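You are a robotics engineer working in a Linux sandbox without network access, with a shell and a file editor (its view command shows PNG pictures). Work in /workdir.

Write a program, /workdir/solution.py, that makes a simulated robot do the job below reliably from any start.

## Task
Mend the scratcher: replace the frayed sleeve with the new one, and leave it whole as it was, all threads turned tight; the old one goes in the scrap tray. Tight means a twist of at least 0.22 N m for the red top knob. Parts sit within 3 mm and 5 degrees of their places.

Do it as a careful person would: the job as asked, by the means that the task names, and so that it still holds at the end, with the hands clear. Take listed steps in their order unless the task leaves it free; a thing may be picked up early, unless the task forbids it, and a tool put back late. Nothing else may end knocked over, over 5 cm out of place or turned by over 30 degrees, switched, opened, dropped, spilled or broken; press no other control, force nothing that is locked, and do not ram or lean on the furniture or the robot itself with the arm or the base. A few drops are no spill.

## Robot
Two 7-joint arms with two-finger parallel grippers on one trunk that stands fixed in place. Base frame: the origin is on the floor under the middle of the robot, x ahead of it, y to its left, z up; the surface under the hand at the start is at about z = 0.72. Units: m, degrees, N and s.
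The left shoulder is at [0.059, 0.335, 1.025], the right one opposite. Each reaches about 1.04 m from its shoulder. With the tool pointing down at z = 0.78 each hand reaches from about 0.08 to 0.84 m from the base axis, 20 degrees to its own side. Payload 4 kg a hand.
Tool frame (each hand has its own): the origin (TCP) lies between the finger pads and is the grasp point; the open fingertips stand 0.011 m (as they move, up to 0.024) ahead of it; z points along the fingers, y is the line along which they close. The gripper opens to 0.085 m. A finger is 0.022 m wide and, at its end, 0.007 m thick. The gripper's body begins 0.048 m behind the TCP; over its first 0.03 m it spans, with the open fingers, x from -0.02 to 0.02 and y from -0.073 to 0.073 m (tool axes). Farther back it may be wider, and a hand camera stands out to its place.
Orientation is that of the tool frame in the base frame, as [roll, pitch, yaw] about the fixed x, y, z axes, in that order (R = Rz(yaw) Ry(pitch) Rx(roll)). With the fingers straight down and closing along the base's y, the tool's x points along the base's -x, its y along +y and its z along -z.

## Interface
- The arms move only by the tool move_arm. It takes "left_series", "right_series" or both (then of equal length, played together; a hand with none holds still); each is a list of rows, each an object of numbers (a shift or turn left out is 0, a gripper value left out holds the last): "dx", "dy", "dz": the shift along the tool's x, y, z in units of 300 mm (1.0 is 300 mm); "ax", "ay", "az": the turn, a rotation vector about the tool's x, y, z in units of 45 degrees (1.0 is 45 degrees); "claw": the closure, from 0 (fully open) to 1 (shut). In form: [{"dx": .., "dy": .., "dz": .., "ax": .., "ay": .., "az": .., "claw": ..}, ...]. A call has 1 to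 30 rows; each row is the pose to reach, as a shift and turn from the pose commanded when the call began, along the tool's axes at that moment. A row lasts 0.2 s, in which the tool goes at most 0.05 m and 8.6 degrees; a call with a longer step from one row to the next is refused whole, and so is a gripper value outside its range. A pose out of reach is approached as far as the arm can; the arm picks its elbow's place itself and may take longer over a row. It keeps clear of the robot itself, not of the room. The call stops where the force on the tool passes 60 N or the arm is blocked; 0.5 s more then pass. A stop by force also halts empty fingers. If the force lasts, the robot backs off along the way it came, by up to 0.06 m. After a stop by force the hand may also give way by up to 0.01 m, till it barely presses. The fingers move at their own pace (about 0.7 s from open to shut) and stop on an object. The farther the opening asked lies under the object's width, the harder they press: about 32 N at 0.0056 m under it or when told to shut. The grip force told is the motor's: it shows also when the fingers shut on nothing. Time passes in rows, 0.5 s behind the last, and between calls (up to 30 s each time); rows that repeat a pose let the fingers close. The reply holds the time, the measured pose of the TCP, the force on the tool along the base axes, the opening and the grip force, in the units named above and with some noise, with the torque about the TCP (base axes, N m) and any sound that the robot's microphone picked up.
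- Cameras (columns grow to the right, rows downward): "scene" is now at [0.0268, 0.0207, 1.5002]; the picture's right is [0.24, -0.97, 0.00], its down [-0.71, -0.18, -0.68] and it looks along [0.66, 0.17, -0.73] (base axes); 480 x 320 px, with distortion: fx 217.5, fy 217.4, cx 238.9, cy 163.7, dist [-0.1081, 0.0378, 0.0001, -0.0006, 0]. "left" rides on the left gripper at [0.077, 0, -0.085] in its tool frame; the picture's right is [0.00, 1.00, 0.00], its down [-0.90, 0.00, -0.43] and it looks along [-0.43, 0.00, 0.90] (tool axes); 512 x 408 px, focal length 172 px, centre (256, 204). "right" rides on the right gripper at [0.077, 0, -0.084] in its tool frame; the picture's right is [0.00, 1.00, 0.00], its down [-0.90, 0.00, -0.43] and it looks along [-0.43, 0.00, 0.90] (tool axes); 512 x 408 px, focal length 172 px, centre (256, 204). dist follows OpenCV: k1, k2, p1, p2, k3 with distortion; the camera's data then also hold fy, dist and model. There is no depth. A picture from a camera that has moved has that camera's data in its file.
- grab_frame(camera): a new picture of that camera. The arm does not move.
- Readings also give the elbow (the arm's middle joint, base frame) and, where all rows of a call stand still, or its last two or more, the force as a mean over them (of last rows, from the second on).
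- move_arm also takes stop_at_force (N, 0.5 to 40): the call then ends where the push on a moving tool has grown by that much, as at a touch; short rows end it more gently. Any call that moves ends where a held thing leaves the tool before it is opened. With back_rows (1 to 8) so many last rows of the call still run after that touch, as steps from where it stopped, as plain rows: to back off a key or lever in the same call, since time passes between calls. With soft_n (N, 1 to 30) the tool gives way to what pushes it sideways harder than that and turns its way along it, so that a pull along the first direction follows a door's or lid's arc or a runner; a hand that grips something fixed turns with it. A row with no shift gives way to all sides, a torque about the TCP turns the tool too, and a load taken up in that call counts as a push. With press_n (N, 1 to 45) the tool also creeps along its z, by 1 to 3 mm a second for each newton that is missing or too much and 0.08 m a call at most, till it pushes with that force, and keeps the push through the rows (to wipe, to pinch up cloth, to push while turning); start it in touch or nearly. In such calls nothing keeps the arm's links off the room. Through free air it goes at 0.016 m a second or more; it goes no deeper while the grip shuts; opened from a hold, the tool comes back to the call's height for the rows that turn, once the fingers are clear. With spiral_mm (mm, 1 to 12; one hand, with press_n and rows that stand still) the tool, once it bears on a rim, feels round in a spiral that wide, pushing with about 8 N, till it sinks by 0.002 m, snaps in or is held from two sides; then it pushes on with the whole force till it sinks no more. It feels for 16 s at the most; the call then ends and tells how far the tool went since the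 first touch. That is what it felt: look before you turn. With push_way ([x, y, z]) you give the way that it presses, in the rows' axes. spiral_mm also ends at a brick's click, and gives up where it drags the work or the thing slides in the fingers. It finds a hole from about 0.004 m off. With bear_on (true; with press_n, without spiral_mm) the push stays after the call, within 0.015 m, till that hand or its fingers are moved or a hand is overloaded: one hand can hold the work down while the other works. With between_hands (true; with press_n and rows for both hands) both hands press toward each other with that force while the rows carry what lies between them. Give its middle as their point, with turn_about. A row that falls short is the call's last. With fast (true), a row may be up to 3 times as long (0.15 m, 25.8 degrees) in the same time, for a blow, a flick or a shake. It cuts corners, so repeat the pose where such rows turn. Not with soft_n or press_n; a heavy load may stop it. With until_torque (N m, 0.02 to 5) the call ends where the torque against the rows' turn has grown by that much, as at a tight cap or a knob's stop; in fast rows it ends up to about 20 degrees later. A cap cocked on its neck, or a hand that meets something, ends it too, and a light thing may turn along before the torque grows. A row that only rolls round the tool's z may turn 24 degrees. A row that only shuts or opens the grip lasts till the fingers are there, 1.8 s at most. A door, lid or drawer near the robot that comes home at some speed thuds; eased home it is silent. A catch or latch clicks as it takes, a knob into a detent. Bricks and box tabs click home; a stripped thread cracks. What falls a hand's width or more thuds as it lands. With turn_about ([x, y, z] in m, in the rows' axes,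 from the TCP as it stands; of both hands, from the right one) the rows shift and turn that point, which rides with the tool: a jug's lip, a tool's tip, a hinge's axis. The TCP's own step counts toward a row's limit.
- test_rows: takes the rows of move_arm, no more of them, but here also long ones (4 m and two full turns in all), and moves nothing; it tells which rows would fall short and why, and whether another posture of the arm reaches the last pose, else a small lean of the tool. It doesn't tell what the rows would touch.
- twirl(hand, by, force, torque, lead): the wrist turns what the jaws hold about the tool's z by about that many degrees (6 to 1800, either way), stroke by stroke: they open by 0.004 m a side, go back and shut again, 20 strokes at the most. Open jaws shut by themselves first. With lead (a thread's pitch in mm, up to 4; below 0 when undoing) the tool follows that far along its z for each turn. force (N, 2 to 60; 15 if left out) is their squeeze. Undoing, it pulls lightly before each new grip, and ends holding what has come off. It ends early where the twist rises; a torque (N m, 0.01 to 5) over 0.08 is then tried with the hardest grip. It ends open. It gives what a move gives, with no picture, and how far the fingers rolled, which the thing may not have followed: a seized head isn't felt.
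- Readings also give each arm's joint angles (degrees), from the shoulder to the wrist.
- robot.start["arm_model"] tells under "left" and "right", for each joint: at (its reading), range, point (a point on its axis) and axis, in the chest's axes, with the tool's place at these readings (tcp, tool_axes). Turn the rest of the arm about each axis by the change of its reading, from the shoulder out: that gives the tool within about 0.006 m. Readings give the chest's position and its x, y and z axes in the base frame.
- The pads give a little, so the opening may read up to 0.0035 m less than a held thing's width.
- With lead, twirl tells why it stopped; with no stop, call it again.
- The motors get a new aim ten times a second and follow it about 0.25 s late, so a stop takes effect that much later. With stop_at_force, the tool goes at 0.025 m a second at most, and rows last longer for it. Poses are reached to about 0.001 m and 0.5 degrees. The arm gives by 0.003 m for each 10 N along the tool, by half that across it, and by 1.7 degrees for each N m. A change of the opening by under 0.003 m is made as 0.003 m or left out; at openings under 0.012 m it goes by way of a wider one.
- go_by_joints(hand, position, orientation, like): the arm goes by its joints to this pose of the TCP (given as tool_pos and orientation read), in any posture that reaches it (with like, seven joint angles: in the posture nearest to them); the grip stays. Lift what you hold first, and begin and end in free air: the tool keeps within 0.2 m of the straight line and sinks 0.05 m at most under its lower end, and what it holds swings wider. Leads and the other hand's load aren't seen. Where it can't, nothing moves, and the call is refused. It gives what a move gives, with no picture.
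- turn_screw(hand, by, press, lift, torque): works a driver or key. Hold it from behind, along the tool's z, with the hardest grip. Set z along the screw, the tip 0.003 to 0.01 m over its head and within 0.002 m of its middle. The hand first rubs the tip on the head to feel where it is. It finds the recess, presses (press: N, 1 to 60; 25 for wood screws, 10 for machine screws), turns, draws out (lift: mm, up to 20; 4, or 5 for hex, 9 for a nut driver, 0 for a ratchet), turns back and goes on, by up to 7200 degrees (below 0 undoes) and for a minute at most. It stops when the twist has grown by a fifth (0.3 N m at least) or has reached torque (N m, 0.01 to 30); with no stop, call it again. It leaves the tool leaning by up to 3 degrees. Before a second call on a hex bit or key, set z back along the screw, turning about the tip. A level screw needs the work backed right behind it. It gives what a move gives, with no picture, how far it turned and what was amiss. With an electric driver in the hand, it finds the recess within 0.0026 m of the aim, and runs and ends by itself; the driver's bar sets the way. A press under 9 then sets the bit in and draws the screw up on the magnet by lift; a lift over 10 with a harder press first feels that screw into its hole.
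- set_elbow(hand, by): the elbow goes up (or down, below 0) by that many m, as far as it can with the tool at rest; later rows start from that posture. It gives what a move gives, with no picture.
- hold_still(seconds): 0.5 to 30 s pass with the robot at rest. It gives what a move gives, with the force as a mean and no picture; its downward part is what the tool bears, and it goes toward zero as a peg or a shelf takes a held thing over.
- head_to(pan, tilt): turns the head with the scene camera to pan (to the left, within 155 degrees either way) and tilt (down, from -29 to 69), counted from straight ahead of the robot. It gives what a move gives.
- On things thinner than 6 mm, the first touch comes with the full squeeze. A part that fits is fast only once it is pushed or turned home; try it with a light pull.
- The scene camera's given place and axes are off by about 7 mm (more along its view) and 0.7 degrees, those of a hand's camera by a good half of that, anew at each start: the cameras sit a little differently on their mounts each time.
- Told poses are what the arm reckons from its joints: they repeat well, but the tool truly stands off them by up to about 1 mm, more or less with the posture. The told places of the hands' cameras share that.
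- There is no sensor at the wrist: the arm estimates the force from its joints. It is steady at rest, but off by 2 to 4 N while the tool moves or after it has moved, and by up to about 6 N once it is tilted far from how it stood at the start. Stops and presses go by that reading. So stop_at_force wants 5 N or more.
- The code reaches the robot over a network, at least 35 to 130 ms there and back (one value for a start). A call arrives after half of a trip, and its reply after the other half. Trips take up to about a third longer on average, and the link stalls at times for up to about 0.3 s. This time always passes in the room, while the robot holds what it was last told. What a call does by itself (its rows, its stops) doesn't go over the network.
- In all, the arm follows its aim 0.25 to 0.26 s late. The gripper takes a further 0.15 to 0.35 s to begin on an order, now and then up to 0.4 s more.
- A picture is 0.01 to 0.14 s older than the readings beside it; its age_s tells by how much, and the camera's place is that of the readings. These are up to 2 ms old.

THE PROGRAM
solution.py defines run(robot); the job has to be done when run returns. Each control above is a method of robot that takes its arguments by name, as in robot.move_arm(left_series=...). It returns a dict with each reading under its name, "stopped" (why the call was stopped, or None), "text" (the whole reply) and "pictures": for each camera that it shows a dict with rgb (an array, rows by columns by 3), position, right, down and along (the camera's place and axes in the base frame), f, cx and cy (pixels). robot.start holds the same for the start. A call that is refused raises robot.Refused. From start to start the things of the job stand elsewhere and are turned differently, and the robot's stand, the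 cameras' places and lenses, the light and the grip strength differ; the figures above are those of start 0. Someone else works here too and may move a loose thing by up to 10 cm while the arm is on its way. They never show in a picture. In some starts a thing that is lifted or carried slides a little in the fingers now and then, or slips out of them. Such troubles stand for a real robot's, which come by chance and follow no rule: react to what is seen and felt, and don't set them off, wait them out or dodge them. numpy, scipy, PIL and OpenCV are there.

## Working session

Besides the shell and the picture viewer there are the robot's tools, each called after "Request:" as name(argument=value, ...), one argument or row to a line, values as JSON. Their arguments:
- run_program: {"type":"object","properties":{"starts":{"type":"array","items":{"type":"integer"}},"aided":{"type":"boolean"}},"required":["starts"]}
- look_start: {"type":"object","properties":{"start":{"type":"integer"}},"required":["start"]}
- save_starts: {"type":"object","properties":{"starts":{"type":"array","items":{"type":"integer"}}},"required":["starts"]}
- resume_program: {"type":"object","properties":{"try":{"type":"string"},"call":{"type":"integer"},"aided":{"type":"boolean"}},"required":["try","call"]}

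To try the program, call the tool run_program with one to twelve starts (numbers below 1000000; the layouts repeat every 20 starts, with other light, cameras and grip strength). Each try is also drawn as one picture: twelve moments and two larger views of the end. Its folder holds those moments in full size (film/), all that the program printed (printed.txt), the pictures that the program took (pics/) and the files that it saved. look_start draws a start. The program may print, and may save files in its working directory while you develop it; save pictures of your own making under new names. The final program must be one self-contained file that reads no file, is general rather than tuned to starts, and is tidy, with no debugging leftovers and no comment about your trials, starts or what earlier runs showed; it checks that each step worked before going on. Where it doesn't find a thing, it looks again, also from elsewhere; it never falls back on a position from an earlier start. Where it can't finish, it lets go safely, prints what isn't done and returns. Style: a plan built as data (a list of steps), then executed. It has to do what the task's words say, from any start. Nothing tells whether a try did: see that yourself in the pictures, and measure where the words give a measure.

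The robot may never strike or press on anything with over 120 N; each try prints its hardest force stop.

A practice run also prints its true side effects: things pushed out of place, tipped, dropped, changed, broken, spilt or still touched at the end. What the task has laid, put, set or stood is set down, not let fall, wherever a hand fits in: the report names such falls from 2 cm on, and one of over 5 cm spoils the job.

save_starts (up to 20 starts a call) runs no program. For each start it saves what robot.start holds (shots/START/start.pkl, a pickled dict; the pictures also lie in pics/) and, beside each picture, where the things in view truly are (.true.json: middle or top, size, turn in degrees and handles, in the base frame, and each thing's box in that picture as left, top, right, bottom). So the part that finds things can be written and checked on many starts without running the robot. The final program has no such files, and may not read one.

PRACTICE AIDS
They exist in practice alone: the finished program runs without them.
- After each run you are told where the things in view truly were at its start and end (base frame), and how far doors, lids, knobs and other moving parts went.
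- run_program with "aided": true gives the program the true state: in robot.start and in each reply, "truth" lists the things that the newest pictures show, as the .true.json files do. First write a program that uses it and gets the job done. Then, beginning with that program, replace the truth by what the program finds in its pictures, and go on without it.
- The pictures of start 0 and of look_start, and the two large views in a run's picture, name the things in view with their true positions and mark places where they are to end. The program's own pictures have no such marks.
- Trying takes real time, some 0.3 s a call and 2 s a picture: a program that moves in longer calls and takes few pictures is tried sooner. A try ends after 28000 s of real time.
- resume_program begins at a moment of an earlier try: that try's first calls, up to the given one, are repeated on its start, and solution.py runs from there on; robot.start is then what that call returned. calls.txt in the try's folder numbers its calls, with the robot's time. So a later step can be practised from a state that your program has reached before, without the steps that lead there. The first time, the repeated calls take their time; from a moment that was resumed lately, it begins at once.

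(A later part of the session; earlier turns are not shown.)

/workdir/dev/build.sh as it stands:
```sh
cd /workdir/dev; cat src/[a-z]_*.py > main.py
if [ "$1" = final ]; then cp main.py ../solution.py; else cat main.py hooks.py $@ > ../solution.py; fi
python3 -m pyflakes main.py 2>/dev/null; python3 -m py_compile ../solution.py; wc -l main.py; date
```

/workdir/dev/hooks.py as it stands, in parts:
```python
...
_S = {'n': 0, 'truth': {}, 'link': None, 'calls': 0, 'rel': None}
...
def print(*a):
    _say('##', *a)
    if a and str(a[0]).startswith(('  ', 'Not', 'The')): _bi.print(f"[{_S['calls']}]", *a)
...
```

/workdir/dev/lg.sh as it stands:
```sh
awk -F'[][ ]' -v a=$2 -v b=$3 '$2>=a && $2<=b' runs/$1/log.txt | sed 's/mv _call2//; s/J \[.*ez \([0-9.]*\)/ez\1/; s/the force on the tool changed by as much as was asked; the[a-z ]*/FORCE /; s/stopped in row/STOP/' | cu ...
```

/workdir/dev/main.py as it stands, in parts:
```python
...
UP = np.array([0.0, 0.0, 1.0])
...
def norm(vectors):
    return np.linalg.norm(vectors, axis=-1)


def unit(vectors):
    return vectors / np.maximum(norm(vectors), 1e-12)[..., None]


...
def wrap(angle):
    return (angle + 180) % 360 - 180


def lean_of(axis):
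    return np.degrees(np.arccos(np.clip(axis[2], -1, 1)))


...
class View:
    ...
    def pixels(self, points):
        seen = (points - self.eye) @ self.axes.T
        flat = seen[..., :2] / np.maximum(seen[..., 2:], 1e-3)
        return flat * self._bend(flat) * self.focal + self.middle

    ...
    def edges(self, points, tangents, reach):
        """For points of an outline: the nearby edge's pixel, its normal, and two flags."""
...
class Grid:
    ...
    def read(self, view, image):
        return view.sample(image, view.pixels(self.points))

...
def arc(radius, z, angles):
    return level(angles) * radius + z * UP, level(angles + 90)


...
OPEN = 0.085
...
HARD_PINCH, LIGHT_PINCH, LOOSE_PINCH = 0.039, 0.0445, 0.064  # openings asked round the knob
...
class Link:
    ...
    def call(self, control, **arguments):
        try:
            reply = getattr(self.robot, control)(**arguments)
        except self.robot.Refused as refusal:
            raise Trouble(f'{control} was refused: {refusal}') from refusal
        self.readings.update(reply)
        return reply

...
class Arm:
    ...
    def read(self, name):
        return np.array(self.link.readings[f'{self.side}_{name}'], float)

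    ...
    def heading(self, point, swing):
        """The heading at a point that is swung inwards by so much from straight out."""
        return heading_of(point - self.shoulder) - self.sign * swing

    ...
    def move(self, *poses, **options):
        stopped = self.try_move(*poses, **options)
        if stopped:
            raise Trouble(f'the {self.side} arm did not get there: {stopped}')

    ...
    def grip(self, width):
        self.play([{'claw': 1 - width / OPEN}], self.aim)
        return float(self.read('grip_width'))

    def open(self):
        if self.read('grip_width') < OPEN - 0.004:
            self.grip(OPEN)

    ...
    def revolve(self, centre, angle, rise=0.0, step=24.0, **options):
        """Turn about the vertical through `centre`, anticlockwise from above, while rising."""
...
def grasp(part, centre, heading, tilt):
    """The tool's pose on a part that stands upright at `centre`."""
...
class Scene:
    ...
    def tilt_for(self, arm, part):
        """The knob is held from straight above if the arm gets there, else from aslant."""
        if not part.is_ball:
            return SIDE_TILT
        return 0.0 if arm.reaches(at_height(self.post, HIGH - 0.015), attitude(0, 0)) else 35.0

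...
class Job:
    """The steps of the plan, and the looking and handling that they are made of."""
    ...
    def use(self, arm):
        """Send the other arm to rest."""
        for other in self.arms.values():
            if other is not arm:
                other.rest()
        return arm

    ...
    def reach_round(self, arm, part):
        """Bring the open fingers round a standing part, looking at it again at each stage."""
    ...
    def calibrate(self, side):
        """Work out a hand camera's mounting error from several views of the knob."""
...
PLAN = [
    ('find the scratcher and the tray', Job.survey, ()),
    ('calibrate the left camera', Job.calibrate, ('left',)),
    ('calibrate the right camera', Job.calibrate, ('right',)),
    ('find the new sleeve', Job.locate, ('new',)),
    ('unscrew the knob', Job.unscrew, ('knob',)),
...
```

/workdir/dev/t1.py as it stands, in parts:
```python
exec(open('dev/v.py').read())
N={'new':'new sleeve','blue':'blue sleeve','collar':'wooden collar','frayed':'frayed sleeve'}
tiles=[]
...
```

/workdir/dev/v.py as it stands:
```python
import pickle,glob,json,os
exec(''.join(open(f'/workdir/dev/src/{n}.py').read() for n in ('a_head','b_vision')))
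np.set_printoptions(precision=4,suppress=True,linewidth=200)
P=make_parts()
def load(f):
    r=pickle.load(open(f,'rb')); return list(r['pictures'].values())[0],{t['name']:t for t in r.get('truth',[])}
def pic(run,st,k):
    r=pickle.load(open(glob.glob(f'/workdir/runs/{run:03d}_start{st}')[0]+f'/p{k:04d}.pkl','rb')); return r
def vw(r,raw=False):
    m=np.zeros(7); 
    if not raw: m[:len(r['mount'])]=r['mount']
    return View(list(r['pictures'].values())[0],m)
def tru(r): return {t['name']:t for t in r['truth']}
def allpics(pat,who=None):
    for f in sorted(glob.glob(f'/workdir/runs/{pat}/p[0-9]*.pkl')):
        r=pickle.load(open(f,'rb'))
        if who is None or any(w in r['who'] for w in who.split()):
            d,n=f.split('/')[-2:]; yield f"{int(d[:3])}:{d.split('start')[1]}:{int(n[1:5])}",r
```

View /workdir/pics/a.png

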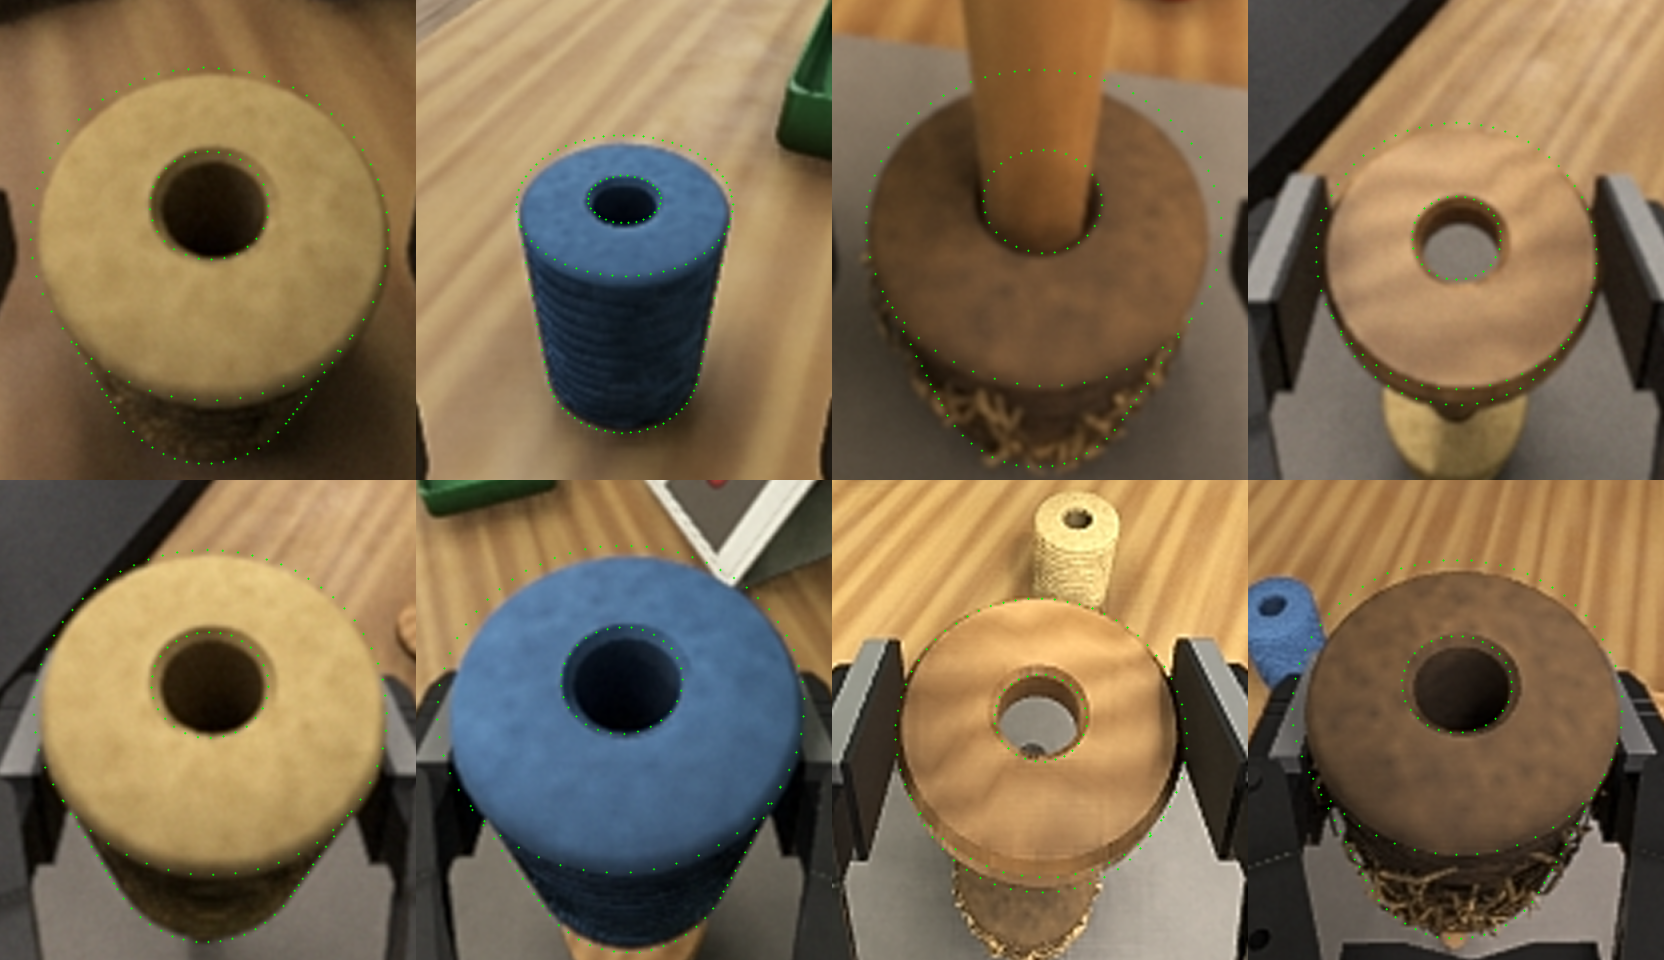

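```bash
cd /workdir && cat > dev/t2.py <<'E'
exec(open('dev/v.py').read())
N={'new':'new sleeve','blue':'blue sleeve','collar':'wooden collar','frayed':'frayed sleeve'}
circle=np.arange(0,360,6.)
res={k:[] for k in N}
for name,r in allpics('017_*','track track_load'):
    if 'scene' in r['pictures']: continue
    T=tru(r); v=None
    for n,full in N.items():
        if full not in T or T[full]['tilt']>1 or r['parts'][n][0]=='post': continue
        t=np.array(T[full]['centre']); part=P[n]
        v=v or vw(r)
        top=t+UP*part.above; d=norm(top-v.eye); px=v.pixels(top)
        if d>0.16 or abs(px[0]-256)>40: continue
        out=[]
        for R,dz in ((part.radius-0.001,0.001),(0.0092,0.001)):
            x=np.array([0,0,R,dz])
            for reach in (5,3,2):
                pts,tan=arc(x[2],-x[3],circle); 
                found,normal,vis,good=v.edges(top+[x[0],x[1],0]+pts,tan,reach)
                if good.sum()<20: break
                def f(y):
                    p,_=arc(y[2],-dz,circle)
                    return np.sum((v.pixels(top+[y[0],y[1],0]+p)-found)*normal,axis=1)[good]
                x[:3]=least_squares(f,x[:3],loss='cauchy',f_scale=0.4,x_scale=1e-3).x
            fw=unit((top-v.eye)*[1,1,0])
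            out+= [x[:2]@fw[:2]*1e3, x[2]*1e3, np.mean(abs(f(x[:3]))<0.6)*good.mean()]
        res[n].append([d*1e3,lean_of(unit(v.eye-top))]+out)
for n in res:
    a=np.array(res[n])
    for lo,hi in ((0,110),(110,170)):
        b=a[(a[:,0]>lo)&(a[:,0]<hi)]
        if len(b): print(n,len(b),'median',np.round(np.median(b,0),2),'sd',np.round(b.std(0),2))
E
python3 dev/t2.py
```

```text
new 14 median [90.25 27.94 -0.04 26.97  0.8   0.48  9.66  0.67] sd [1.08 1.35 0.57 0.28 0.05 0.64 0.62 0.16]
new 9 median [143.96  48.84  -1.14  27.1    0.8   -0.4    9.96   0.85] sd [0.79 0.83 1.13 0.35 0.05 1.16 0.78 0.03]
blue 21 median [89.53 27.96 -0.18 27.19  0.68  0.52  9.68  0.65] sd [5.34 1.42 0.57 0.27 0.14 0.72 0.64 0.17]
blue 12 median [143.63  49.16  -1.57  27.36   0.9    0.75   9.98   0.91] sd [3.05 0.9  0.85 0.24 0.06 1.04 0.71 0.04]
collar 21 median [120.2   24.62   0.3   28.2    0.8    0.49   9.76   0.7 ] sd [1.95 0.99 0.58 0.48 0.09 0.68 0.33 0.05]
frayed 6 median [95.98 29.31 -0.56 27.24  0.85 -0.33  8.48  0.94] sd [4.27 0.69 0.65 0.24 0.04 0.59 0.44 0.19]
frayed 5 median [151.12  49.62  -1.67  27.45   0.82  -0.98   8.51   0.92] sd [4.92 0.44 0.89 0.22 0.08 1.13 0.79 0.06]
```

```bash
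cd /workdir && grep -h '## unscrew' runs/017_start{12,19,3}/log.txt; cat > dev/exp_torque.py <<'E'

def run(robot):
    job = Job(robot); link = job.link; knob = job.parts['knob']
    for title, action, args in PLAN[:1]: action(job, *args)
    side = 'right' if job.scene.post[1] < 0 else 'left'
    job.calibrate(side)
    arm = job.use(job.arms[side])
    job.reach_round(arm, knob)
    def yaw():
        link.call('grab_frame', camera=side)
        T = _S['truth']; b = T['scratcher base']['yaw']
        return f"rel {wrap(T['red top knob']['yaw'] - b)} base {b}"
    def tz(): return float(arm.read('ft_torque')[2])
    def steps(n, a):
        out = []
        for i in range(n):
            arm.revolve(knob.centre, a); out.append(tz())
        return out
    def rewind(a):
        arm.grip(LOOSE_PINCH); arm.revolve(knob.centre, a)
    def undo(a=40):
        arm.grip(HARD_PINCH); arm.revolve(knob.centre, a, step=4); arm.grip(LOOSE_PINCH); _bi.print('   undone', yaw())
    _bi.print('start', yaw(), 'tilt', job.scene.tilt_for(arm, knob))
    arm.grip(LOOSE_PINCH); arm.revolve(knob.centre, -20)
    _bi.print('open ccw', steps(6, 2))
    arm.grip(HARD_PINCH); _bi.print('force', arm.read('grasp_force'))
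    for i in range(4): _bi.print('ccw', steps(5, 2), yaw())
    arm.grip(LOOSE_PINCH); arm.revolve(knob.centre, 30)
    arm.grip(LIGHT_PINCH); s = arm.revolve(knob.centre, -110); _bi.print('light fast', tz(), arm.read('grasp_force'), s, yaw()); rewind(60); undo()
    _bi.print('open cw', steps(6, -2))
    arm.grip(HARD_PINCH)
    for i in range(6): _bi.print('cw', steps(5, -2), yaw())
    rewind(30); undo()
    arm.grip(HARD_PINCH); s = arm.revolve(knob.centre, -80, step=3); _bi.print('hard 15/s', tz(), s, yaw()); rewind(40); undo()
    arm.grip(HARD_PINCH); s = arm.revolve(knob.centre, -80, step=3, until_torque=0.3); _bi.print('hard 15/s until .3', tz(), s, yaw())
    for i in range(2):
        arm.grip(LOOSE_PINCH); arm.grip(HARD_PINCH); s = arm.revolve(knob.centre, -30, step=1.5, until_torque=0.4); _bi.print('hard until .4', tz(), s, yaw())
    rewind(50); undo()
    arm.grip(HARD_PINCH); s = arm.revolve(knob.centre, -80, step=8); _bi.print('hard 40/s', tz(), s, yaw()); rewind(40); undo()
    if job.scene.tilt_for(arm, knob) == 0:
        r = link.call('twirl', hand=side, by=120, force=15, torque=0.35, lead=1.25); _bi.print(r['stopped'], r['text'][:300], yaw())
E
sh dev/build.sh exp_torque.py
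```

```text
[47 102s] ## unscrew the knob
[32 59s] ## unscrew the knob
[43 83s] ## unscrew the knob
1539 main.py
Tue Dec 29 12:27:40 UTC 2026
```

Request:
run_program(
  starts=[12,19,3,7,5,9],
  aided=true,
)

```text
start 12: the program ran to its end; ended at 200 s after 157 calls; force stops 0; side effects: none; picture: runs/019_start12/film.png
truly, at the start (base frame, m): scratcher base middle [0.355, -0.129, 0.822], turned -88.0 degrees; new sleeve middle [0.457, -0.381, 0.759], turned 128.0 degrees; wooden collar middle [0.355, -0.129, 0.827], turned -88.0 degrees; blue sleeve middle [0.355, -0.129, 0.873], turned -88.0 degrees; red top knob middle [0.355, -0.129, 0.932], turned -88.0 degrees; frayed sleeve middle [0.355, -0.129, 0.781], turned -88.0 degrees; claw scrap top [0.49, 0.31, 0.724], turned -90.0 degrees; leaflet middle [0.719, 0.232, 0.853], turned -78.0 degrees
truly, at the end (base frame, m): scratcher base middle [0.355, -0.128, 0.822], turned -88.0 degrees; new sleeve middle [0.457, -0.381, 0.759], turned 128.0 degrees; wooden collar middle [0.355, -0.128, 0.827], turned -88.0 degrees; blue sleeve middle [0.355, -0.128, 0.873], turned -88.0 degrees; red top knob middle [0.355, -0.128, 0.932], turned -99.0 degrees; frayed sleeve middle [0.355, -0.128, 0.781], turned -88.0 degrees; claw scrap top [0.49, 0.31, 0.724], turned -90.0 degrees; scrap tray middle [0.49, 0.31, 0.737], turned -90.0 degrees; leaflet middle [0.719, 0.232, 0.853], turned -78.0 degrees
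start rel 0.0 base -88.0 tilt 0.0
open ccw [-0.07, -0.03, -0.08, -0.03, -0.18, -0.1]
force 25.1
ccw [-0.32, -0.26, -0.19, -0.25, -0.19] rel 10.0 base -88.0
ccw [-0.15, -0.12, -0.13, -0.22, -0.11] rel 20.0 base -88.0
ccw [-0.15, -0.13, -0.11, -0.18, -0.2] rel 30.0 base -88.0
ccw [-0.13, -0.1, -0.1, -0.03, -0.05] rel 40.0 base -88.0
light fast -0.05 17.7 None rel -13.0 base -88.0
   undone rel 3.0 base -88.0
open cw [-0.19, -0.14, -0.12, -0.19, -0.08, -0.1]
cw [-0.02, 0.26, 0.18, 0.0, 0.29] rel -6.0 base -88.0
cw [0.26, 0.26, 0.27, 0.17, 0.13] rel -7.0 base -88.0
cw [0.1, 0.09, 0.0, 0.08, 0.06] rel -7.0 base -88.0
cw [0.3, 0.32, 0.37, 0.52, 0.49] rel -12.0 base -88.0
cw [0.48, 0.54, 0.33, 0.26, 0.31] rel -12.0 base -88.0
cw [0.24, 0.22, 0.16, 0.04, 0.07] rel -13.0 base -88.0
   undone rel 1.0 base -88.0
hard 15/s 0.41 None rel -15.0 base -88.0
   undone rel 1.0 base -88.0
hard 15/s until .3 -0.32 stopped in row 5 (right hand): the torque grew by the amount asked; the commanded pose is now the measured one rel -8.0 base -88.0
hard until .4 -0.28 stopped in row 3 (right hand): the torque grew by the amount asked; the commanded pose is now the measured one rel -9.0 base -88.0
hard until .4 -0.23 stopped in row 3 (right hand): the torque grew by the amount asked; the commanded pose is now the measured one rel -10.0 base -88.0
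   undone rel 19.0 base -88.0
hard 40/s 0.25 None rel -15.0 base -88.0
   undone rel 18.0 base -88.0
the twist at the wrist rose to the torque asked for time: 199.7
left_tool_pos: [0.45, 0.4199, 1.0799]
left_orientation: [-179.8, -25.1, -45.1]
left_contact_force: [-0.1, 0.3, 0.8]
left_mean force: [-0.15, 0.47, 0.77]
left_ft_torque: [-0.02, -0.05, 0.14]
left_grip_width: 0.0853
left_grasp_force: 0.1
left_joint angles: [-17.0, 5.9, 16.5, 99.7, -27.7, 7 rel -11.0 base -88.0

start 19: the program ran to its end; ended at 176 s after 149 calls; force stops 0; side effects: none; picture: runs/019_start19/film.png
truly, at the start (base frame, m): scratcher base middle [0.682, -0.061, 0.822], turned -13.0 degrees; new sleeve middle [0.755, -0.272, 0.759], turned 109.0 degrees; wooden collar middle [0.682, -0.061, 0.827], turned -13.0 degrees; blue sleeve middle [0.682, -0.061, 0.873], turned -13.0 degrees; red top knob middle [0.682, -0.061, 0.932], turned -13.0 degrees; frayed sleeve middle [0.682, -0.061, 0.781], turned -13.0 degrees; claw scrap top [0.64, 0.36, 0.724], turned -90.0 degrees
truly, at the end (base frame, m): scratcher base middle [0.684, -0.066, 0.822], turned -12.0 degrees; new sleeve middle [0.755, -0.272, 0.759], turned 109.0 degrees; wooden collar middle [0.684, -0.066, 0.827], turned -12.0 degrees; blue sleeve middle [0.684, -0.066, 0.873], turned -12.0 degrees; red top knob middle [0.684, -0.066, 0.932], turned -51.0 degrees; frayed sleeve middle [0.684, -0.066, 0.781], turned -12.0 degrees; claw scrap top [0.64, 0.36, 0.724], turned -90.0 degrees; scrap tray middle [0.64, 0.36, 0.737], turned -90.0 degrees
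start rel 0.0 base -13.0 tilt 35.0
open ccw [-0.26, -0.31, -0.44, -0.36, -0.37, -0.23]
force 27.0
ccw [-0.37, -0.46, -0.49, -0.38, -0.3] rel 5.0 base -13.0
ccw [-0.38, -0.41, -0.3, -0.21, -0.3] rel 15.0 base -13.0
ccw [-0.29, -0.37, -0.31, -0.22, -0.42] rel 25.0 base -13.0
ccw [-0.3, -0.25, -0.27, -0.43, -0.38] rel 35.0 base -13.0
light fast 0.12 15.8 None rel -21.0 base -13.0
   undone rel 15.0 base -13.0
open cw [-0.15, -0.13, -0.08, -0.18, -0.15, -0.16]
cw [-0.23, -0.16, -0.18, -0.16, -0.11] rel 5.0 base -13.0
cw [-0.15, -0.2, 0.25, 0.06, -0.14] rel -3.0 base -13.0
cw [-0.03, -0.13, 0.03, -0.02, 0.03] rel -12.0 base -13.0
cw [0.11, -0.09, 0.06, 0.04, 0.02] rel -17.0 base -13.0
cw [0.09, -0.13, 0.09, -0.09, -0.08] rel -22.0 base -13.0
cw [-0.13, -0.07, 0.01, 0.09, -0.02] rel -24.0 base -13.0
   undone rel 13.0 base -13.0
hard 15/s 0.26 None rel -49.0 base -13.0
   undone rel -28.0 base -13.0
hard 15/s until .3 -0.36 stopped in row 8 (right hand): the torque grew by the amount asked; the commanded pose is now the measured one rel -30.0 base -13.0
hard until .4 -0.38 stopped in row 3 (right hand): the torque grew by the amount asked; the commanded pose is now the measured one rel -30.0 base -13.0
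hard until .4 0.29 None rel -30.0 base -13.0
   undone rel -30.0 base -13.0
hard 40/s 0.28 None rel -45.0 base -15.0
   undone rel -39.0 base -12.0

start 3: the program ran to its end; ended at 185 s after 157 calls; force stops 0; side effects: none; picture: runs/019_start3/film.png
truly, at the start (base frame, m): scratcher base middle [0.552, -0.104, 0.822], turned -76.0 degrees; new sleeve middle [0.8, -0.128, 0.759], turned 134.0 degrees; wooden collar middle [0.552, -0.104, 0.827], turned -76.0 degrees; blue sleeve middle [0.552, -0.104, 0.873], turned -76.0 degrees; red top knob middle [0.552, -0.104, 0.932], turned -76.0 degrees; frayed sleeve middle [0.552, -0.104, 0.781], turned -76.0 degrees; claw scrap top [0.64, 0.36, 0.724], turned -90.0 degrees
truly, at the end (base frame, m): scratcher base middle [0.551, -0.105, 0.822], turned -76.0 degrees; new sleeve middle [0.8, -0.128, 0.759], turned 134.0 degrees; wooden collar middle [0.551, -0.105, 0.827], turned -76.0 degrees; blue sleeve middle [0.551, -0.105, 0.873], turned -76.0 degrees; red top knob middle [0.551, -0.105, 0.932], turned -92.0 degrees; frayed sleeve middle [0.551, -0.105, 0.781], turned -76.0 degrees; claw scrap top [0.64, 0.36, 0.724], turned -90.0 degrees; scrap tray middle [0.64, 0.36, 0.737], turned -90.0 degrees
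start rel 0.0 base -76.0 tilt 0.0
open ccw [-0.03, -0.03, 0.01, -0.02, 0.0, -0.07]
force 28.0
ccw [-0.21, -0.28, -0.25, -0.23, -0.26] rel 10.0 base -76.0
ccw [-0.28, -0.28, -0.23, -0.13, -0.09] rel 20.0 base -76.0
ccw [-0.11, -0.18, -0.11, -0.08, -0.07] rel 30.0 base -76.0
ccw [-0.09, -0.11, -0.09, -0.07, -0.12] rel 40.0 base -76.0
light fast -0.19 16.7 None rel -13.0 base -76.0
   undone rel 7.0 base -76.0
open cw [-0.3, -0.27, -0.22, -0.17, -0.1, -0.06]
cw [0.12, 0.19, 0.2, 0.14, 0.18] rel -3.0 base -76.0
cw [0.28, 0.19, 0.36, 0.45, 0.32] rel -9.0 base -76.0
cw [0.37, 0.24, 0.2, 0.22, 0.15] rel -9.0 base -76.0
cw [0.07, 0.07, 0.26, 0.41, 0.4] rel -11.0 base -76.0
cw [0.43, 0.49, 0.53, 0.48, 0.46] rel -15.0 base -76.0
cw [0.43, 0.41, 0.35, 0.29, 0.17] rel -15.0 base -76.0
   undone rel 4.0 base -76.0
hard 15/s 0.09 None rel -17.0 base -76.0
   undone rel -17.0 base -76.0
hard 15/s until .3 -0.26 stopped in row 2 (right hand): the torque grew by the amount asked; the commanded pose is now the measured one rel -17.0 base -76.0
hard until .4 -0.19 stopped in row 2 (right hand): the torque grew by the amount asked; the commanded pose is now the measured one rel -17.0 base -76.0
hard until .4 -0.1 stopped in row 2 (right hand): the torque grew by the amount asked; the commanded pose is now the measured one rel -17.0 base -76.0
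   undone rel -16.0 base -76.0
hard 40/s 0.01 None rel -16.0 base -76.0
   undone rel -16.0 base -76.0
the twist at the wrist rose to the torque asked for time: 184.9
left_tool_pos: [0.4499, 0.4199, 1.0804]
left_orientation: [179.9, -25.1, -45.0]
left_contact_force: [-0.3, 0.1, 1.4]
left_mean force: [-0.3, 0.16, 1.35]
left_ft_torque: [-0.01, 0.01, 0.01]
left_grip_width: 0.0852
left_grasp_force: 0.0
left_joint angles: [-15.1, 6.0, 18.8, 99.5, -28.0, 71 rel -16.0 base -76.0

start 7: the program ran to its end; ended at 200 s after 156 calls; force stops 0; side effects: none; picture: runs/019_start7/film.png
truly, at the start (base frame, m): scratcher base middle [0.482, 0.044, 0.822], turned -50.0 degrees; new sleeve middle [0.718, -0.238, 0.759], turned 133.0 degrees; wooden collar middle [0.482, 0.044, 0.827], turned -50.0 degrees; blue sleeve middle [0.482, 0.044, 0.873], turned -50.0 degrees; red top knob middle [0.482, 0.044, 0.932], turned -50.0 degrees; frayed sleeve middle [0.482, 0.044, 0.781], turned -50.0 degrees; claw scrap top [0.59, 0.41, 0.724], turned -90.0 degrees
truly, at the end (base frame, m): scratcher base middle [0.482, 0.044, 0.822], turned -51.0 degrees; new sleeve middle [0.718, -0.238, 0.759], turned 133.0 degrees; wooden collar middle [0.482, 0.044, 0.827], turned -51.0 degrees; blue sleeve middle [0.482, 0.044, 0.873], turned -51.0 degrees; red top knob middle [0.482, 0.044, 0.932], turned -57.0 degrees; frayed sleeve middle [0.482, 0.044, 0.781], turned -51.0 degrees; claw scrap top [0.59, 0.41, 0.724], turned -90.0 degrees; scrap tray middle [0.59, 0.41, 0.737], turned -90.0 degrees
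start rel 0.0 base -50.0 tilt 0.0
open ccw [0.01, 0.07, 0.02, 0.03, 0.0, -0.01]
force 24.1
ccw [-0.11, -0.14, -0.09, 0.06, 0.13] rel 9.0 base -50.0
ccw [0.17, 0.13, 0.17, 0.16, 0.1] rel 19.0 base -50.0
ccw [0.14, 0.08, 0.1, 0.07, -0.03] rel 29.0 base -50.0
ccw [-0.02, 0.03, -0.08, -0.04, -0.02] rel 39.0 base -50.0
light fast 0.1 18.8 None rel -12.0 base -51.0
   undone rel 28.0 base -51.0
open cw [-0.01, -0.07, 0.03, -0.01, 0.06, 0.03]
cw [0.07, 0.08, -0.03, -0.1, -0.02] rel 18.0 base -51.0
cw [0.06, 0.02, 0.11, 0.21, 0.27] rel 8.0 base -51.0
cw [0.24, 0.31, 0.29, 0.23, 0.15] rel -2.0 base -51.0
cw [0.45, 0.35, 0.36, 0.42, 0.46] rel -10.0 base -51.0
cw [0.46, 0.48, 0.25, 0.18, 0.16] rel -10.0 base -51.0
cw [0.13, 0.08, 0.09, 0.1, 0.3] rel -11.0 base -51.0
   undone rel 26.0 base -51.0
hard 15/s 0.46 None rel -16.0 base -51.0
   undone rel -3.0 base -51.0
hard 15/s until .3 -0.05 stopped in row 3 (left hand): the torque grew by the amount asked; the commanded pose is now the measured one rel -7.0 base -51.0
hard until .4 -0.13 stopped in row 6 (left hand): the torque grew by the amount asked; the commanded pose is now the measured one rel -12.0 base -51.0
hard until .4 -0.12 None rel -13.0 base -51.0
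   undone rel 15.0 base -51.0
hard 40/s 0.21 None rel -16.0 base -51.0
   undone rel 13.0 base -51.0
the twist at the wrist rose to the torque asked for time: 200.4
left_tool_pos: [0.4832, 0.0445, 0.936]
left_orientation: [179.7, 0.3, -11.5]
left_contact_force: [0.2, 0.8, 1.6]
left_mean force: [0.28, 0.89, 1.68]
left_ft_torque: [-0.08, 0.19, 0.11]
left_grip_width: 0.0689
left_grasp_force: 0.1
left_joint angles: [71.6, 51.2, 77.5, 84.2, -50.1, 84.4,  rel -6.0 base -51.0

start 5: the program ran to its end; ended at 204 s after 157 calls; force stops 0; side effects: none; picture: runs/019_start5/film.png
truly, at the start (base frame, m): scratcher base middle [0.647, -0.076, 0.822], turned -145.0 degrees; new sleeve middle [0.52, -0.327, 0.759], turned 1.0 degrees; wooden collar middle [0.647, -0.076, 0.827], turned -145.0 degrees; blue sleeve middle [0.647, -0.076, 0.873], turned -145.0 degrees; red top knob middle [0.647, -0.076, 0.932], turned -145.0 degrees; frayed sleeve middle [0.647, -0.076, 0.781], turned -145.0 degrees; claw scrap top [0.69, 0.41, 0.724], turned -90.0 degrees
truly, at the end (base frame, m): scratcher base middle [0.647, -0.076, 0.822], turned -145.0 degrees; new sleeve middle [0.52, -0.327, 0.759], turned 1.0 degrees; wooden collar middle [0.647, -0.076, 0.827], turned -145.0 degrees; blue sleeve middle [0.647, -0.076, 0.873], turned -145.0 degrees; red top knob middle [0.647, -0.076, 0.932], turned -154.0 degrees; frayed sleeve middle [0.647, -0.076, 0.781], turned -145.0 degrees; claw scrap top [0.69, 0.41, 0.724], turned -90.0 degrees; scrap tray middle [0.69, 0.41, 0.737], turned -90.0 degrees
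start rel 0.0 base -145.0 tilt 0.0
open ccw [0.01, 0.02, 0.08, 0.11, 0.13, 0.1]
force 26.3
ccw [-0.12, 0.01, -0.01, 0.07, 0.05] rel 10.0 base -145.0
ccw [0.02, 0.0, 0.0, 0.04, 0.07] rel 21.0 base -145.0
ccw [0.1, 0.06, 0.04, 0.07, 0.08] rel 31.0 base -145.0
ccw [-0.04, -0.05, -0.07, -0.05, -0.1] rel 41.0 base -145.0
light fast 0.03 14.2 None rel -9.0 base -145.0
   undone rel 31.0 base -145.0
open cw [0.0, 0.01, -0.05, -0.07, -0.07, -0.06]
cw [-0.06, -0.06, -0.08, -0.1, -0.09] rel 21.0 base -145.0
cw [-0.03, 0.02, -0.06, -0.1, -0.09] rel 11.0 base -145.0
cw [0.04, 0.02, -0.05, 0.11, 0.23] rel 1.0 base -145.0
cw [0.27, 0.19, 0.28, 0.3, 0.36] rel -8.0 base -145.0
cw [0.45, 0.42, 0.34, 0.33, 0.34] rel -9.0 base -145.0
cw [0.26, 0.2, 0.22, 0.15, 0.2] rel -9.0 base -145.0
   undone rel 31.0 base -145.0
hard 15/s 0.32 None rel -12.0 base -145.0
   undone rel 4.0 base -145.0
hard 15/s until .3 0.01 stopped in row 4 (right hand): the torque grew by the amount asked; the commanded pose is now the measured one rel -2.0 base -145.0
hard until .4 0.05 None rel -9.0 base -145.0
hard until .4 -0.05 stopped in row 8 (right hand): the torque grew by the amount asked; the commanded pose is now the measured one rel -9.0 base -145.0
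   undone rel 18.0 base -145.0
hard 40/s 0.13 None rel -9.0 base -145.0
   undone rel 18.0 base -145.0
the twist at the wrist rose to the torque asked for time: 204.1
left_tool_pos: [0.4498, 0.4197, 1.0799]
left_orientation: [-179.8, -25.0, -45.0]
left_contact_force: [-1.2, 2.5, 0.7]
left_mean force: [-1.22, 2.61, 0.61]
left_ft_torque: [-0.33, -0.07, -0.14]
left_grip_width: 0.0851
left_grasp_force: 0.0
left_joint angles: [-16.6, 5.8, 16.8, 99.7, -27.7 rel -9.0 base -145.0

start 9: the program ran to its end; ended at 196 s after 156 calls; force stops 0; side effects: none; picture: runs/019_start9/film.png
truly, at the start (base frame, m): scratcher base middle [0.596, 0.137, 0.822], turned -55.0 degrees; new sleeve middle [0.628, -0.206, 0.759], turned 15.0 degrees; wooden collar middle [0.596, 0.137, 0.827], turned -55.0 degrees; blue sleeve middle [0.596, 0.137, 0.873], turned -55.0 degrees; red top knob middle [0.596, 0.137, 0.932], turned -55.0 degrees; frayed sleeve middle [0.596, 0.137, 0.781], turned -55.0 degrees; claw scrap top [0.64, 0.41, 0.724], turned -90.0 degrees
truly, at the end (base frame, m): scratcher base middle [0.596, 0.138, 0.822], turned -55.0 degrees; new sleeve middle [0.628, -0.206, 0.759], turned 15.0 degrees; wooden collar middle [0.596, 0.138, 0.827], turned -55.0 degrees; blue sleeve middle [0.596, 0.138, 0.873], turned -55.0 degrees; red top knob middle [0.596, 0.138, 0.932], turned -68.0 degrees; frayed sleeve middle [0.596, 0.138, 0.781], turned -55.0 degrees; claw scrap top [0.64, 0.41, 0.724], turned -90.0 degrees; scrap tray middle [0.64, 0.41, 0.737], turned -90.0 degrees; leaflet middle [0.888, 0.365, 0.853], turned -96.0 degrees
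start rel 0.0 base -55.0 tilt 0.0
open ccw [-0.12, -0.12, -0.08, -0.08, 0.04, 0.01]
force 26.3
ccw [-0.16, -0.07, -0.13, -0.19, -0.08] rel 6.0 base -55.0
ccw [0.07, -0.1, -0.09, -0.11, -0.12] rel 15.0 base -55.0
ccw [-0.05, -0.03, -0.08, 0.06, 0.05] rel 25.0 base -55.0
ccw [0.02, -0.03, 0.01, 0.09, -0.02] rel 35.0 base -55.0
light fast 0.33 13.6 None rel -15.0 base -55.0
   undone rel -15.0 base -55.0
open cw [-0.17, -0.17, -0.08, -0.05, -0.03, 0.02]
cw [0.55, 0.57, 0.5, 0.56, 0.5] rel -15.0 base -55.0
cw [0.45, 0.41, 0.36, 0.26, 0.2] rel -16.0 base -55.0
cw [0.13, 0.01, 0.09, 0.23, 0.35] rel -16.0 base -55.0
cw [0.43, 0.47, 0.47, 0.41, 0.41] rel -16.0 base -55.0
cw [0.38, 0.28, 0.3, 0.32, 0.15] rel -16.0 base -55.0
cw [0.09, 0.12, 0.22, 0.38, 0.47] rel -16.0 base -55.0
   undone rel -16.0 base -55.0
hard 15/s 0.45 None rel -16.0 base -55.0
   undone rel -16.0 base -55.0
hard 15/s until .3 -0.34 stopped in row 4 (left hand): the torque grew by the amount asked; the commanded pose is now the measured one rel -16.0 base -55.0
hard until .4 -0.21 stopped in row 3 (left hand): the torque grew by the amount asked; the commanded pose is now the measured one rel -16.0 base -55.0
hard until .4 -0.21 stopped in row 3 (left hand): the torque grew by the amount asked; the commanded pose is now the measured one rel -16.0 base -55.0
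   undone rel 9.0 base -55.0
hard 40/s 0.16 None rel -14.0 base -55.0
   undone rel 10.0 base -55.0
the twist at the wrist rose to the torque asked for time: 196.3
left_tool_pos: [0.5961, 0.1377, 0.9348]
left_orientation: [-179.5, 0.1, 37.9]
left_contact_force: [-0.4, 1.2, -0.5]
left_mean force: [-0.65, 1.2, -0.52]
left_ft_torque: [-0.21, -0.02, -0.19]
left_grip_width: 0.0692
left_grasp_force: 0.2
left_joint angles: [51.0, 57.4, 77.0, 69.6, -54.8,  rel -13.0 base -55.0
```

```bash
cd /workdir && grep -rhi -o -E '.{30}(thud|microphone|click|crack).{40}' runs/*/printed.txt runs/*/log.txt 2>/dev/null | sort | uniq -c | sort -rn | head -5; awk -F'[][ ]' '$2>=20' runs/019_start19/log.txt | grep -v ' r 1 .*w 0.04[0-9]* 2[0-9].*XXX' | sed 's/mv _call2//; s/stopped in row/STOP/' | cut -c1-150 | awk 'NR%3==0 || $0 !~ / r 1 /' | head -80
```

```text
      1 manded pose is now the heard: thud  load err (-16.1 -176.7 200.7) tilt 172
      1 anded pose is now the  heard: thud  load err (35.9 91.4 119.4) tilt 135 es
[20 35s]  see find_ball red knob (0.3 1.2 -0.5) 1.00 lean 0/0 h 0
[20 35s]  see plate hand (1.1 2.0) 0.47 0.78
[22 36s]   r 1 [0.6795, -0.0654, 0.9368] F [-2.1, 0.1, 2.3] Tz -0.24 w 0.0643 0.1 J [17, 41, 11, 78, -49, 50, 84] ez 1.34  
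[23 37s]   r 3 [0.6777, -0.0649, 0.9372] F [-1.3, 1.1, -0.1] Tz -0.33 w 0.0643 0.0 J [27, 37, 18, 88, -52, 36, 68] ez 1.36  
[25 39s]   r 1 [0.678, -0.0652, 0.9366] F [-1.6, 1.0, -1.4] Tz -0.31 w 0.0643 0.1 J [24, 37, 16, 87, -52, 38, 72] ez 1.36  
[28 41s]   r 1 [0.6785, -0.0652, 0.9368] F [-1.6, 1.1, 1.0] Tz -0.37 w 0.0643 0.0 J [21, 39, 14, 84, -51, 42, 77] ez 1.35  
[31 45s]   r 1 [0.6797, -0.0656, 0.9368] F [-0.4, -1.2, 0.7] Tz -0.37 w 0.0467 26.3 J [20, 40, 13, 82, -50, 45, 80] ez 1.35  
[34 47s]   r 1 [0.6799, -0.0663, 0.9366] F [-0.2, -1.5, 0.8] Tz -0.38 w 0.046 25.2 J [17, 41, 12, 78, -49, 50, 84] ez 1.34  
[38 49s]   r 1 [0.6808, -0.0665, 0.9369] F [-0.9, -2.5, 1.0] Tz -0.41 w 0.046 25.6 J [15, 43, 10, 74, -47, 55, 87] ez 1.33  
[41 52s]   r 1 [0.6811, -0.0668, 0.9368] F [-1.9, -3.2, 1.6] Tz -0.3 w 0.046 25.6 J [13, 46, 9, 69, -46, 60, 90] ez 1.32  
[45 54s]   r 1 [0.6819, -0.0667, 0.9366] F [-0.3, -3.1, 0.7] Tz -0.31 w 0.046 25.2 J [12, 48, 8, 64, -44, 66, 93] ez 1.31  
[49 56s]   r 1 [0.6825, -0.067, 0.9368] F [-2.3, -2.4, 1.7] Tz -0.3 w 0.046 25.4 J [10, 51, 6, 58, -42, 72, 96] ez 1.29  
[52 59s]   r 1 [0.6833, -0.0669, 0.9368] F [-3.0, -2.9, 0.5] Tz -0.43 w 0.046 25.4 J [10, 54, 6, 52, -41, 77, 98] ez 1.27  
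[56 63s]   r 4 [0.6839, -0.0656, 0.936] F [0.2, 0.1, 0.2] Tz -0.18 w 0.064 0.1 J [9, 76, 5, 3, -40, 111, 100] ez 1.13  
[58 69s]   r 14 [0.6751, -0.0608, 0.9369] F [-3.1, -2.5, 2.3] Tz 0.12 w 0.0464 15.8 J [61, 45, 56, 91, -53, 32, 22] ez 1.32  
[60 71s]   r 1 [0.6761, -0.0603, 0.9357] F [-1.5, -0.3, 0.1] Tz -0.09 w 0.0648 0.1 J [61, 45, 56, 91, -53, 32, 22] ez 1.32  
[61 73s]   r 8 [0.679, -0.0644, 0.9369] F [-0.8, -1.1, 0.7] Tz -0.21 w 0.0648 0.0 J [16, 42, 11, 76, -48, 53, 87] ez 1.33  
[63 77s]   r 11 [0.6842, -0.0656, 0.9369] F [3.6, 0.6, 3.0] Tz -0.26 w 0.0464 26.6 J [9, 62, 5, 34, -39, 92, 104] ez 1.22  
[67 81s]   r 1 [0.6831, -0.0656, 0.9359] F [-1.1, 1.0, 1.4] Tz -0.13 w 0.0643 0.0 J [9, 60, 5, 40, -39, 88, 103] ez 1.24  
[70 83s]   r 1 [0.683, -0.0658, 0.9361] F [-0.6, 0.4, 1.4] Tz -0.15 w 0.0643 0.0 J [10, 56, 6, 48, -40, 81, 101] ez 1.26  
[73 87s]   r 1 [0.6832, -0.0663, 0.9366] F [1.7, -0.2, 1.1] Tz -0.23 w 0.0476 27.6 J [10, 54, 6, 52, -41, 77, 100] ez 1.27  
[76 89s]   r 1 [0.6827, -0.0664, 0.9367] F [2.2, 1.1, 1.2] Tz -0.16 w 0.0476 27.5 J [11, 51, 7, 58, -43, 71, 97] ez 1.29  
[80 92s]   r 1 [0.6819, -0.0661, 0.9366] F [1.9, 0.1, 3.6] Tz -0.2 w 0.0476 27.7 J [12, 48, 7, 64, -44, 66, 94] ez 1.31  
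[83 94s]   r 1 [0.6812, -0.0668, 0.9369] F [2.0, -0.7, 3.3] Tz -0.14 w 0.0476 28.4 J [13, 45, 8, 69, -45, 60, 91] ez 1.32  
[87 96s]   r 1 [0.6808, -0.0667, 0.9368] F [2.5, -0.9, 1.5] Tz 0.03 w 0.0476 27.6 J [14, 43, 9, 74, -47, 55, 88] ez 1.33  
[91 99s]   r 1 [0.6802, -0.0659, 0.9368] F [3.3, -1.4, 2.1] Tz 0.11 w 0.0476 27.8 J [16, 41, 10, 78, -48, 50, 84] ez 1.34  
[94 101s]   r 1 [0.6793, -0.0656, 0.9368] F [4.3, 0.0, 0.9] Tz 0.04 w 0.0476 28.0 J [18, 40, 11, 82, -49, 44, 80] ez 1.35  
[98 104s]   r 1 [0.679, -0.0654, 0.9368] F [2.1, 0.1, 2.9] Tz -0.13 w 0.0476 28.1 J [22, 38, 14, 85, -51, 40, 76] ez 1.35  
[101 106s]   r 1 [0.6773, -0.0663, 0.9367] F [0.0, -2.2, 2.1] Tz -0.08 w 0.0472 26.9 J [25, 37, 16, 88, -52, 36, 70] ez 1.36  
[105 108s]   r 1 [0.6769, -0.0652, 0.937] F [2.0, -1.3, 2.4] Tz 0.01 w 0.0464 24.7 J [29, 36, 19, 90, -51, 32, 63] ez 1.36  
[109 111s]   r 1 [0.6761, -0.0636, 0.936] F [-0.6, -0.8, 0.3] Tz -0.18 w 0.0643 0.1 J [32, 36, 21, 91, -50, 30, 58] ez 1.37  
[110 112s]   r 4 [0.6786, -0.0655, 0.9364] F [0.0, -0.2, 1.7] Tz -0.06 w 0.0643 0.1 J [16, 42, 11, 77, -48, 52, 85] ez 1.34  
[112 117s]   r 11 [0.6846, -0.0667, 0.9368] F [0.7, -0.8, 3.0] Tz -0.32 w 0.0464 27.2 J [9, 61, 4, 35, -38, 90, 102] ez 1.23  
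[116 126s]   r 27 [0.6761, -0.0637, 0.9364] F [-0.8, -3.4, -0.2] Tz 0.26 w 0.0476 28.0 J [40, 36, 29, 92, -49, 27, 45] ez 1.36  
[119 129s]   r 6 [0.6785, -0.0657, 0.9365] F [-0.1, -0.2, 0.5] Tz -0.19 w 0.0643 0.0 J [15, 42, 8, 77, -47, 50, 85] ez 1.34  
[120 131s]   r 1 [0.6804, -0.0662, 0.9368] F [1.5, 0.5, 3.4] Tz -0.32 w 0.0472 27.2 J [14, 42, 8, 77, -47, 50, 85] ez 1.34  
[121 134s]   r 11 [0.6842, -0.0665, 0.9364] F [-2.8, -1.7, -0.3] Tz -0.42 w 0.0476 27.6 J [8, 61, 3, 36, -37, 90, 102] ez 1.23  
[124 137s]   r 1 [0.6842, -0.0663, 0.9364] F [-3.1, 0.5, 1.9] Tz -0.6 w 0.0476 27.7 J [8, 61, 3, 35, -37, 90, 102] ez 1.23  
[125 139s]   r 27 [0.682, -0.0664, 0.9365] F [-0.6, 1.1, 2.5] Tz -0.36 w 0.0472 25.6 J [10, 49, 4, 61, -41, 68, 94] ez 1.3 STOP 8 (right hand): the to
[128 143s]   r 1 [0.6821, -0.0664, 0.9366] F [-0.2, 1.1, 1.6] Tz -0.3 w 0.0472 27.6 J [10, 50, 4, 61, -41, 68, 94] ez 1.3  
[129 144s]   r 21 [0.6821, -0.066, 0.9365] F [-2.1, 1.8, 1.1] Tz -0.38 w 0.0472 27.6 J [10, 49, 4, 61, -41, 68, 94] ez 1.3 STOP 3 (right hand): the to
[132 147s]   r 1 [0.6821, -0.0661, 0.9368] F [-3.0, 0.7, 1.6] Tz -0.39 w 0.0472 27.6 J [10, 50, 4, 61, -41, 68, 94] ez 1.3  
[133 153s]   r 21 [0.6791, -0.0654, 0.9364] F [-0.4, 0.4, 0.3] Tz 0.29 w 0.0467 27.0 J [17, 39, 9, 82, -48, 42, 77] ez 1.35  
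[136 156s]   r 7 [0.6847, -0.0655, 0.9371] F [-1.3, -1.1, 1.3] Tz -0.24 w 0.0636 0.1 J [8, 61, 1, 36, -36, 89, 101] ez 1.23  
[138 160s]   r 11 [0.6854, -0.0664, 0.9369] F [5.4, 0.7, 1.4] Tz -0.42 w 0.0467 25.1 J [8, 76, 2, 2, -37, 111, 100] ez 1.13  
[139 162s]   r 1 [0.6854, -0.0664, 0.9369] F [-0.8, -0.3, 0.9] Tz -0.32 w 0.0643 0.0 J [8, 76, 2, 2, -37, 111, 100] ez 1.13  
[142 167s]   r 11 [0.6756, -0.0662, 0.9366] F [3.6, -1.1, 0.3] Tz 0.28 w 0.0472 27.3 J [28, 36, 17, 90, -48, 31, 59] ez 1.37  
[144 168s]   r 1 [0.6744, -0.0635, 0.9363] F [0.6, -0.9, 0.5] Tz 0.06 w 0.0636 0.1 J [29, 36, 18, 90, -48, 30, 58] ez 1.37  
[145 170s]   r 6 [0.6789, -0.0667, 0.937] F [-2.1, -0.6, 0.2] Tz -0.3 w 0.064 0.0 J [11, 46, 6, 68, -43, 61, 91] ez 1.32  
[147 175s]   r 11 [0.6861, -0.0693, 0.9366] F [-0.9, -2.8, 1.2] Tz -0.89 w 0.0467 27.5 J [8, 76, 0, 2, -35, 111, 100] ez 1.13  
```

```bash
cd /workdir && cat > dev/exp_torque.py <<'E'

def run(robot):
    job = Job(robot); link = job.link; knob = job.parts['knob']; side = 'right'; arm = job.arms[side]
    knob.centre = np.array([0.6822, -0.060, 0.927])
    def yaw():
        link.call('grab_frame', camera=side)
        T = _S['truth']; b = T['scratcher base']['yaw']
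        return f"rel {wrap(T['red top knob']['yaw'] - b)} base {b} w {arm.read('grip_width')} F {arm.read('contact_force')}"
    def tz(): return float(arm.read('ft_torque')[2])
    def steps(n, a):
        out = []
        for i in range(n):
            arm.revolve(knob.centre, a); out.append(tz())
        return out
    for tilt in (0, 35, 15):
        arm.grip(OPEN); arm.move(grasp(knob, knob.centre, arm.heading(knob.centre, 40 if tilt else 0), tilt)); arm.grip(LOOSE_PINCH)
        _bi.print('tilt', tilt, yaw())
        _bi.print('open cw', steps(5, -2))
        arm.grip(HARD_PINCH)
        for i in range(5): _bi.print('cw', steps(5, -2.5), yaw())
        arm.grip(LOOSE_PINCH); _bi.print('open ccw', steps(3, 2))
        arm.grip(HARD_PINCH)
        for i in range(5): _bi.print('ccw', steps(5, 2.5), yaw())
E
sh dev/build.sh exp_torque.py
```

```text
1539 main.py
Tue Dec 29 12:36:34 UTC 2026
```

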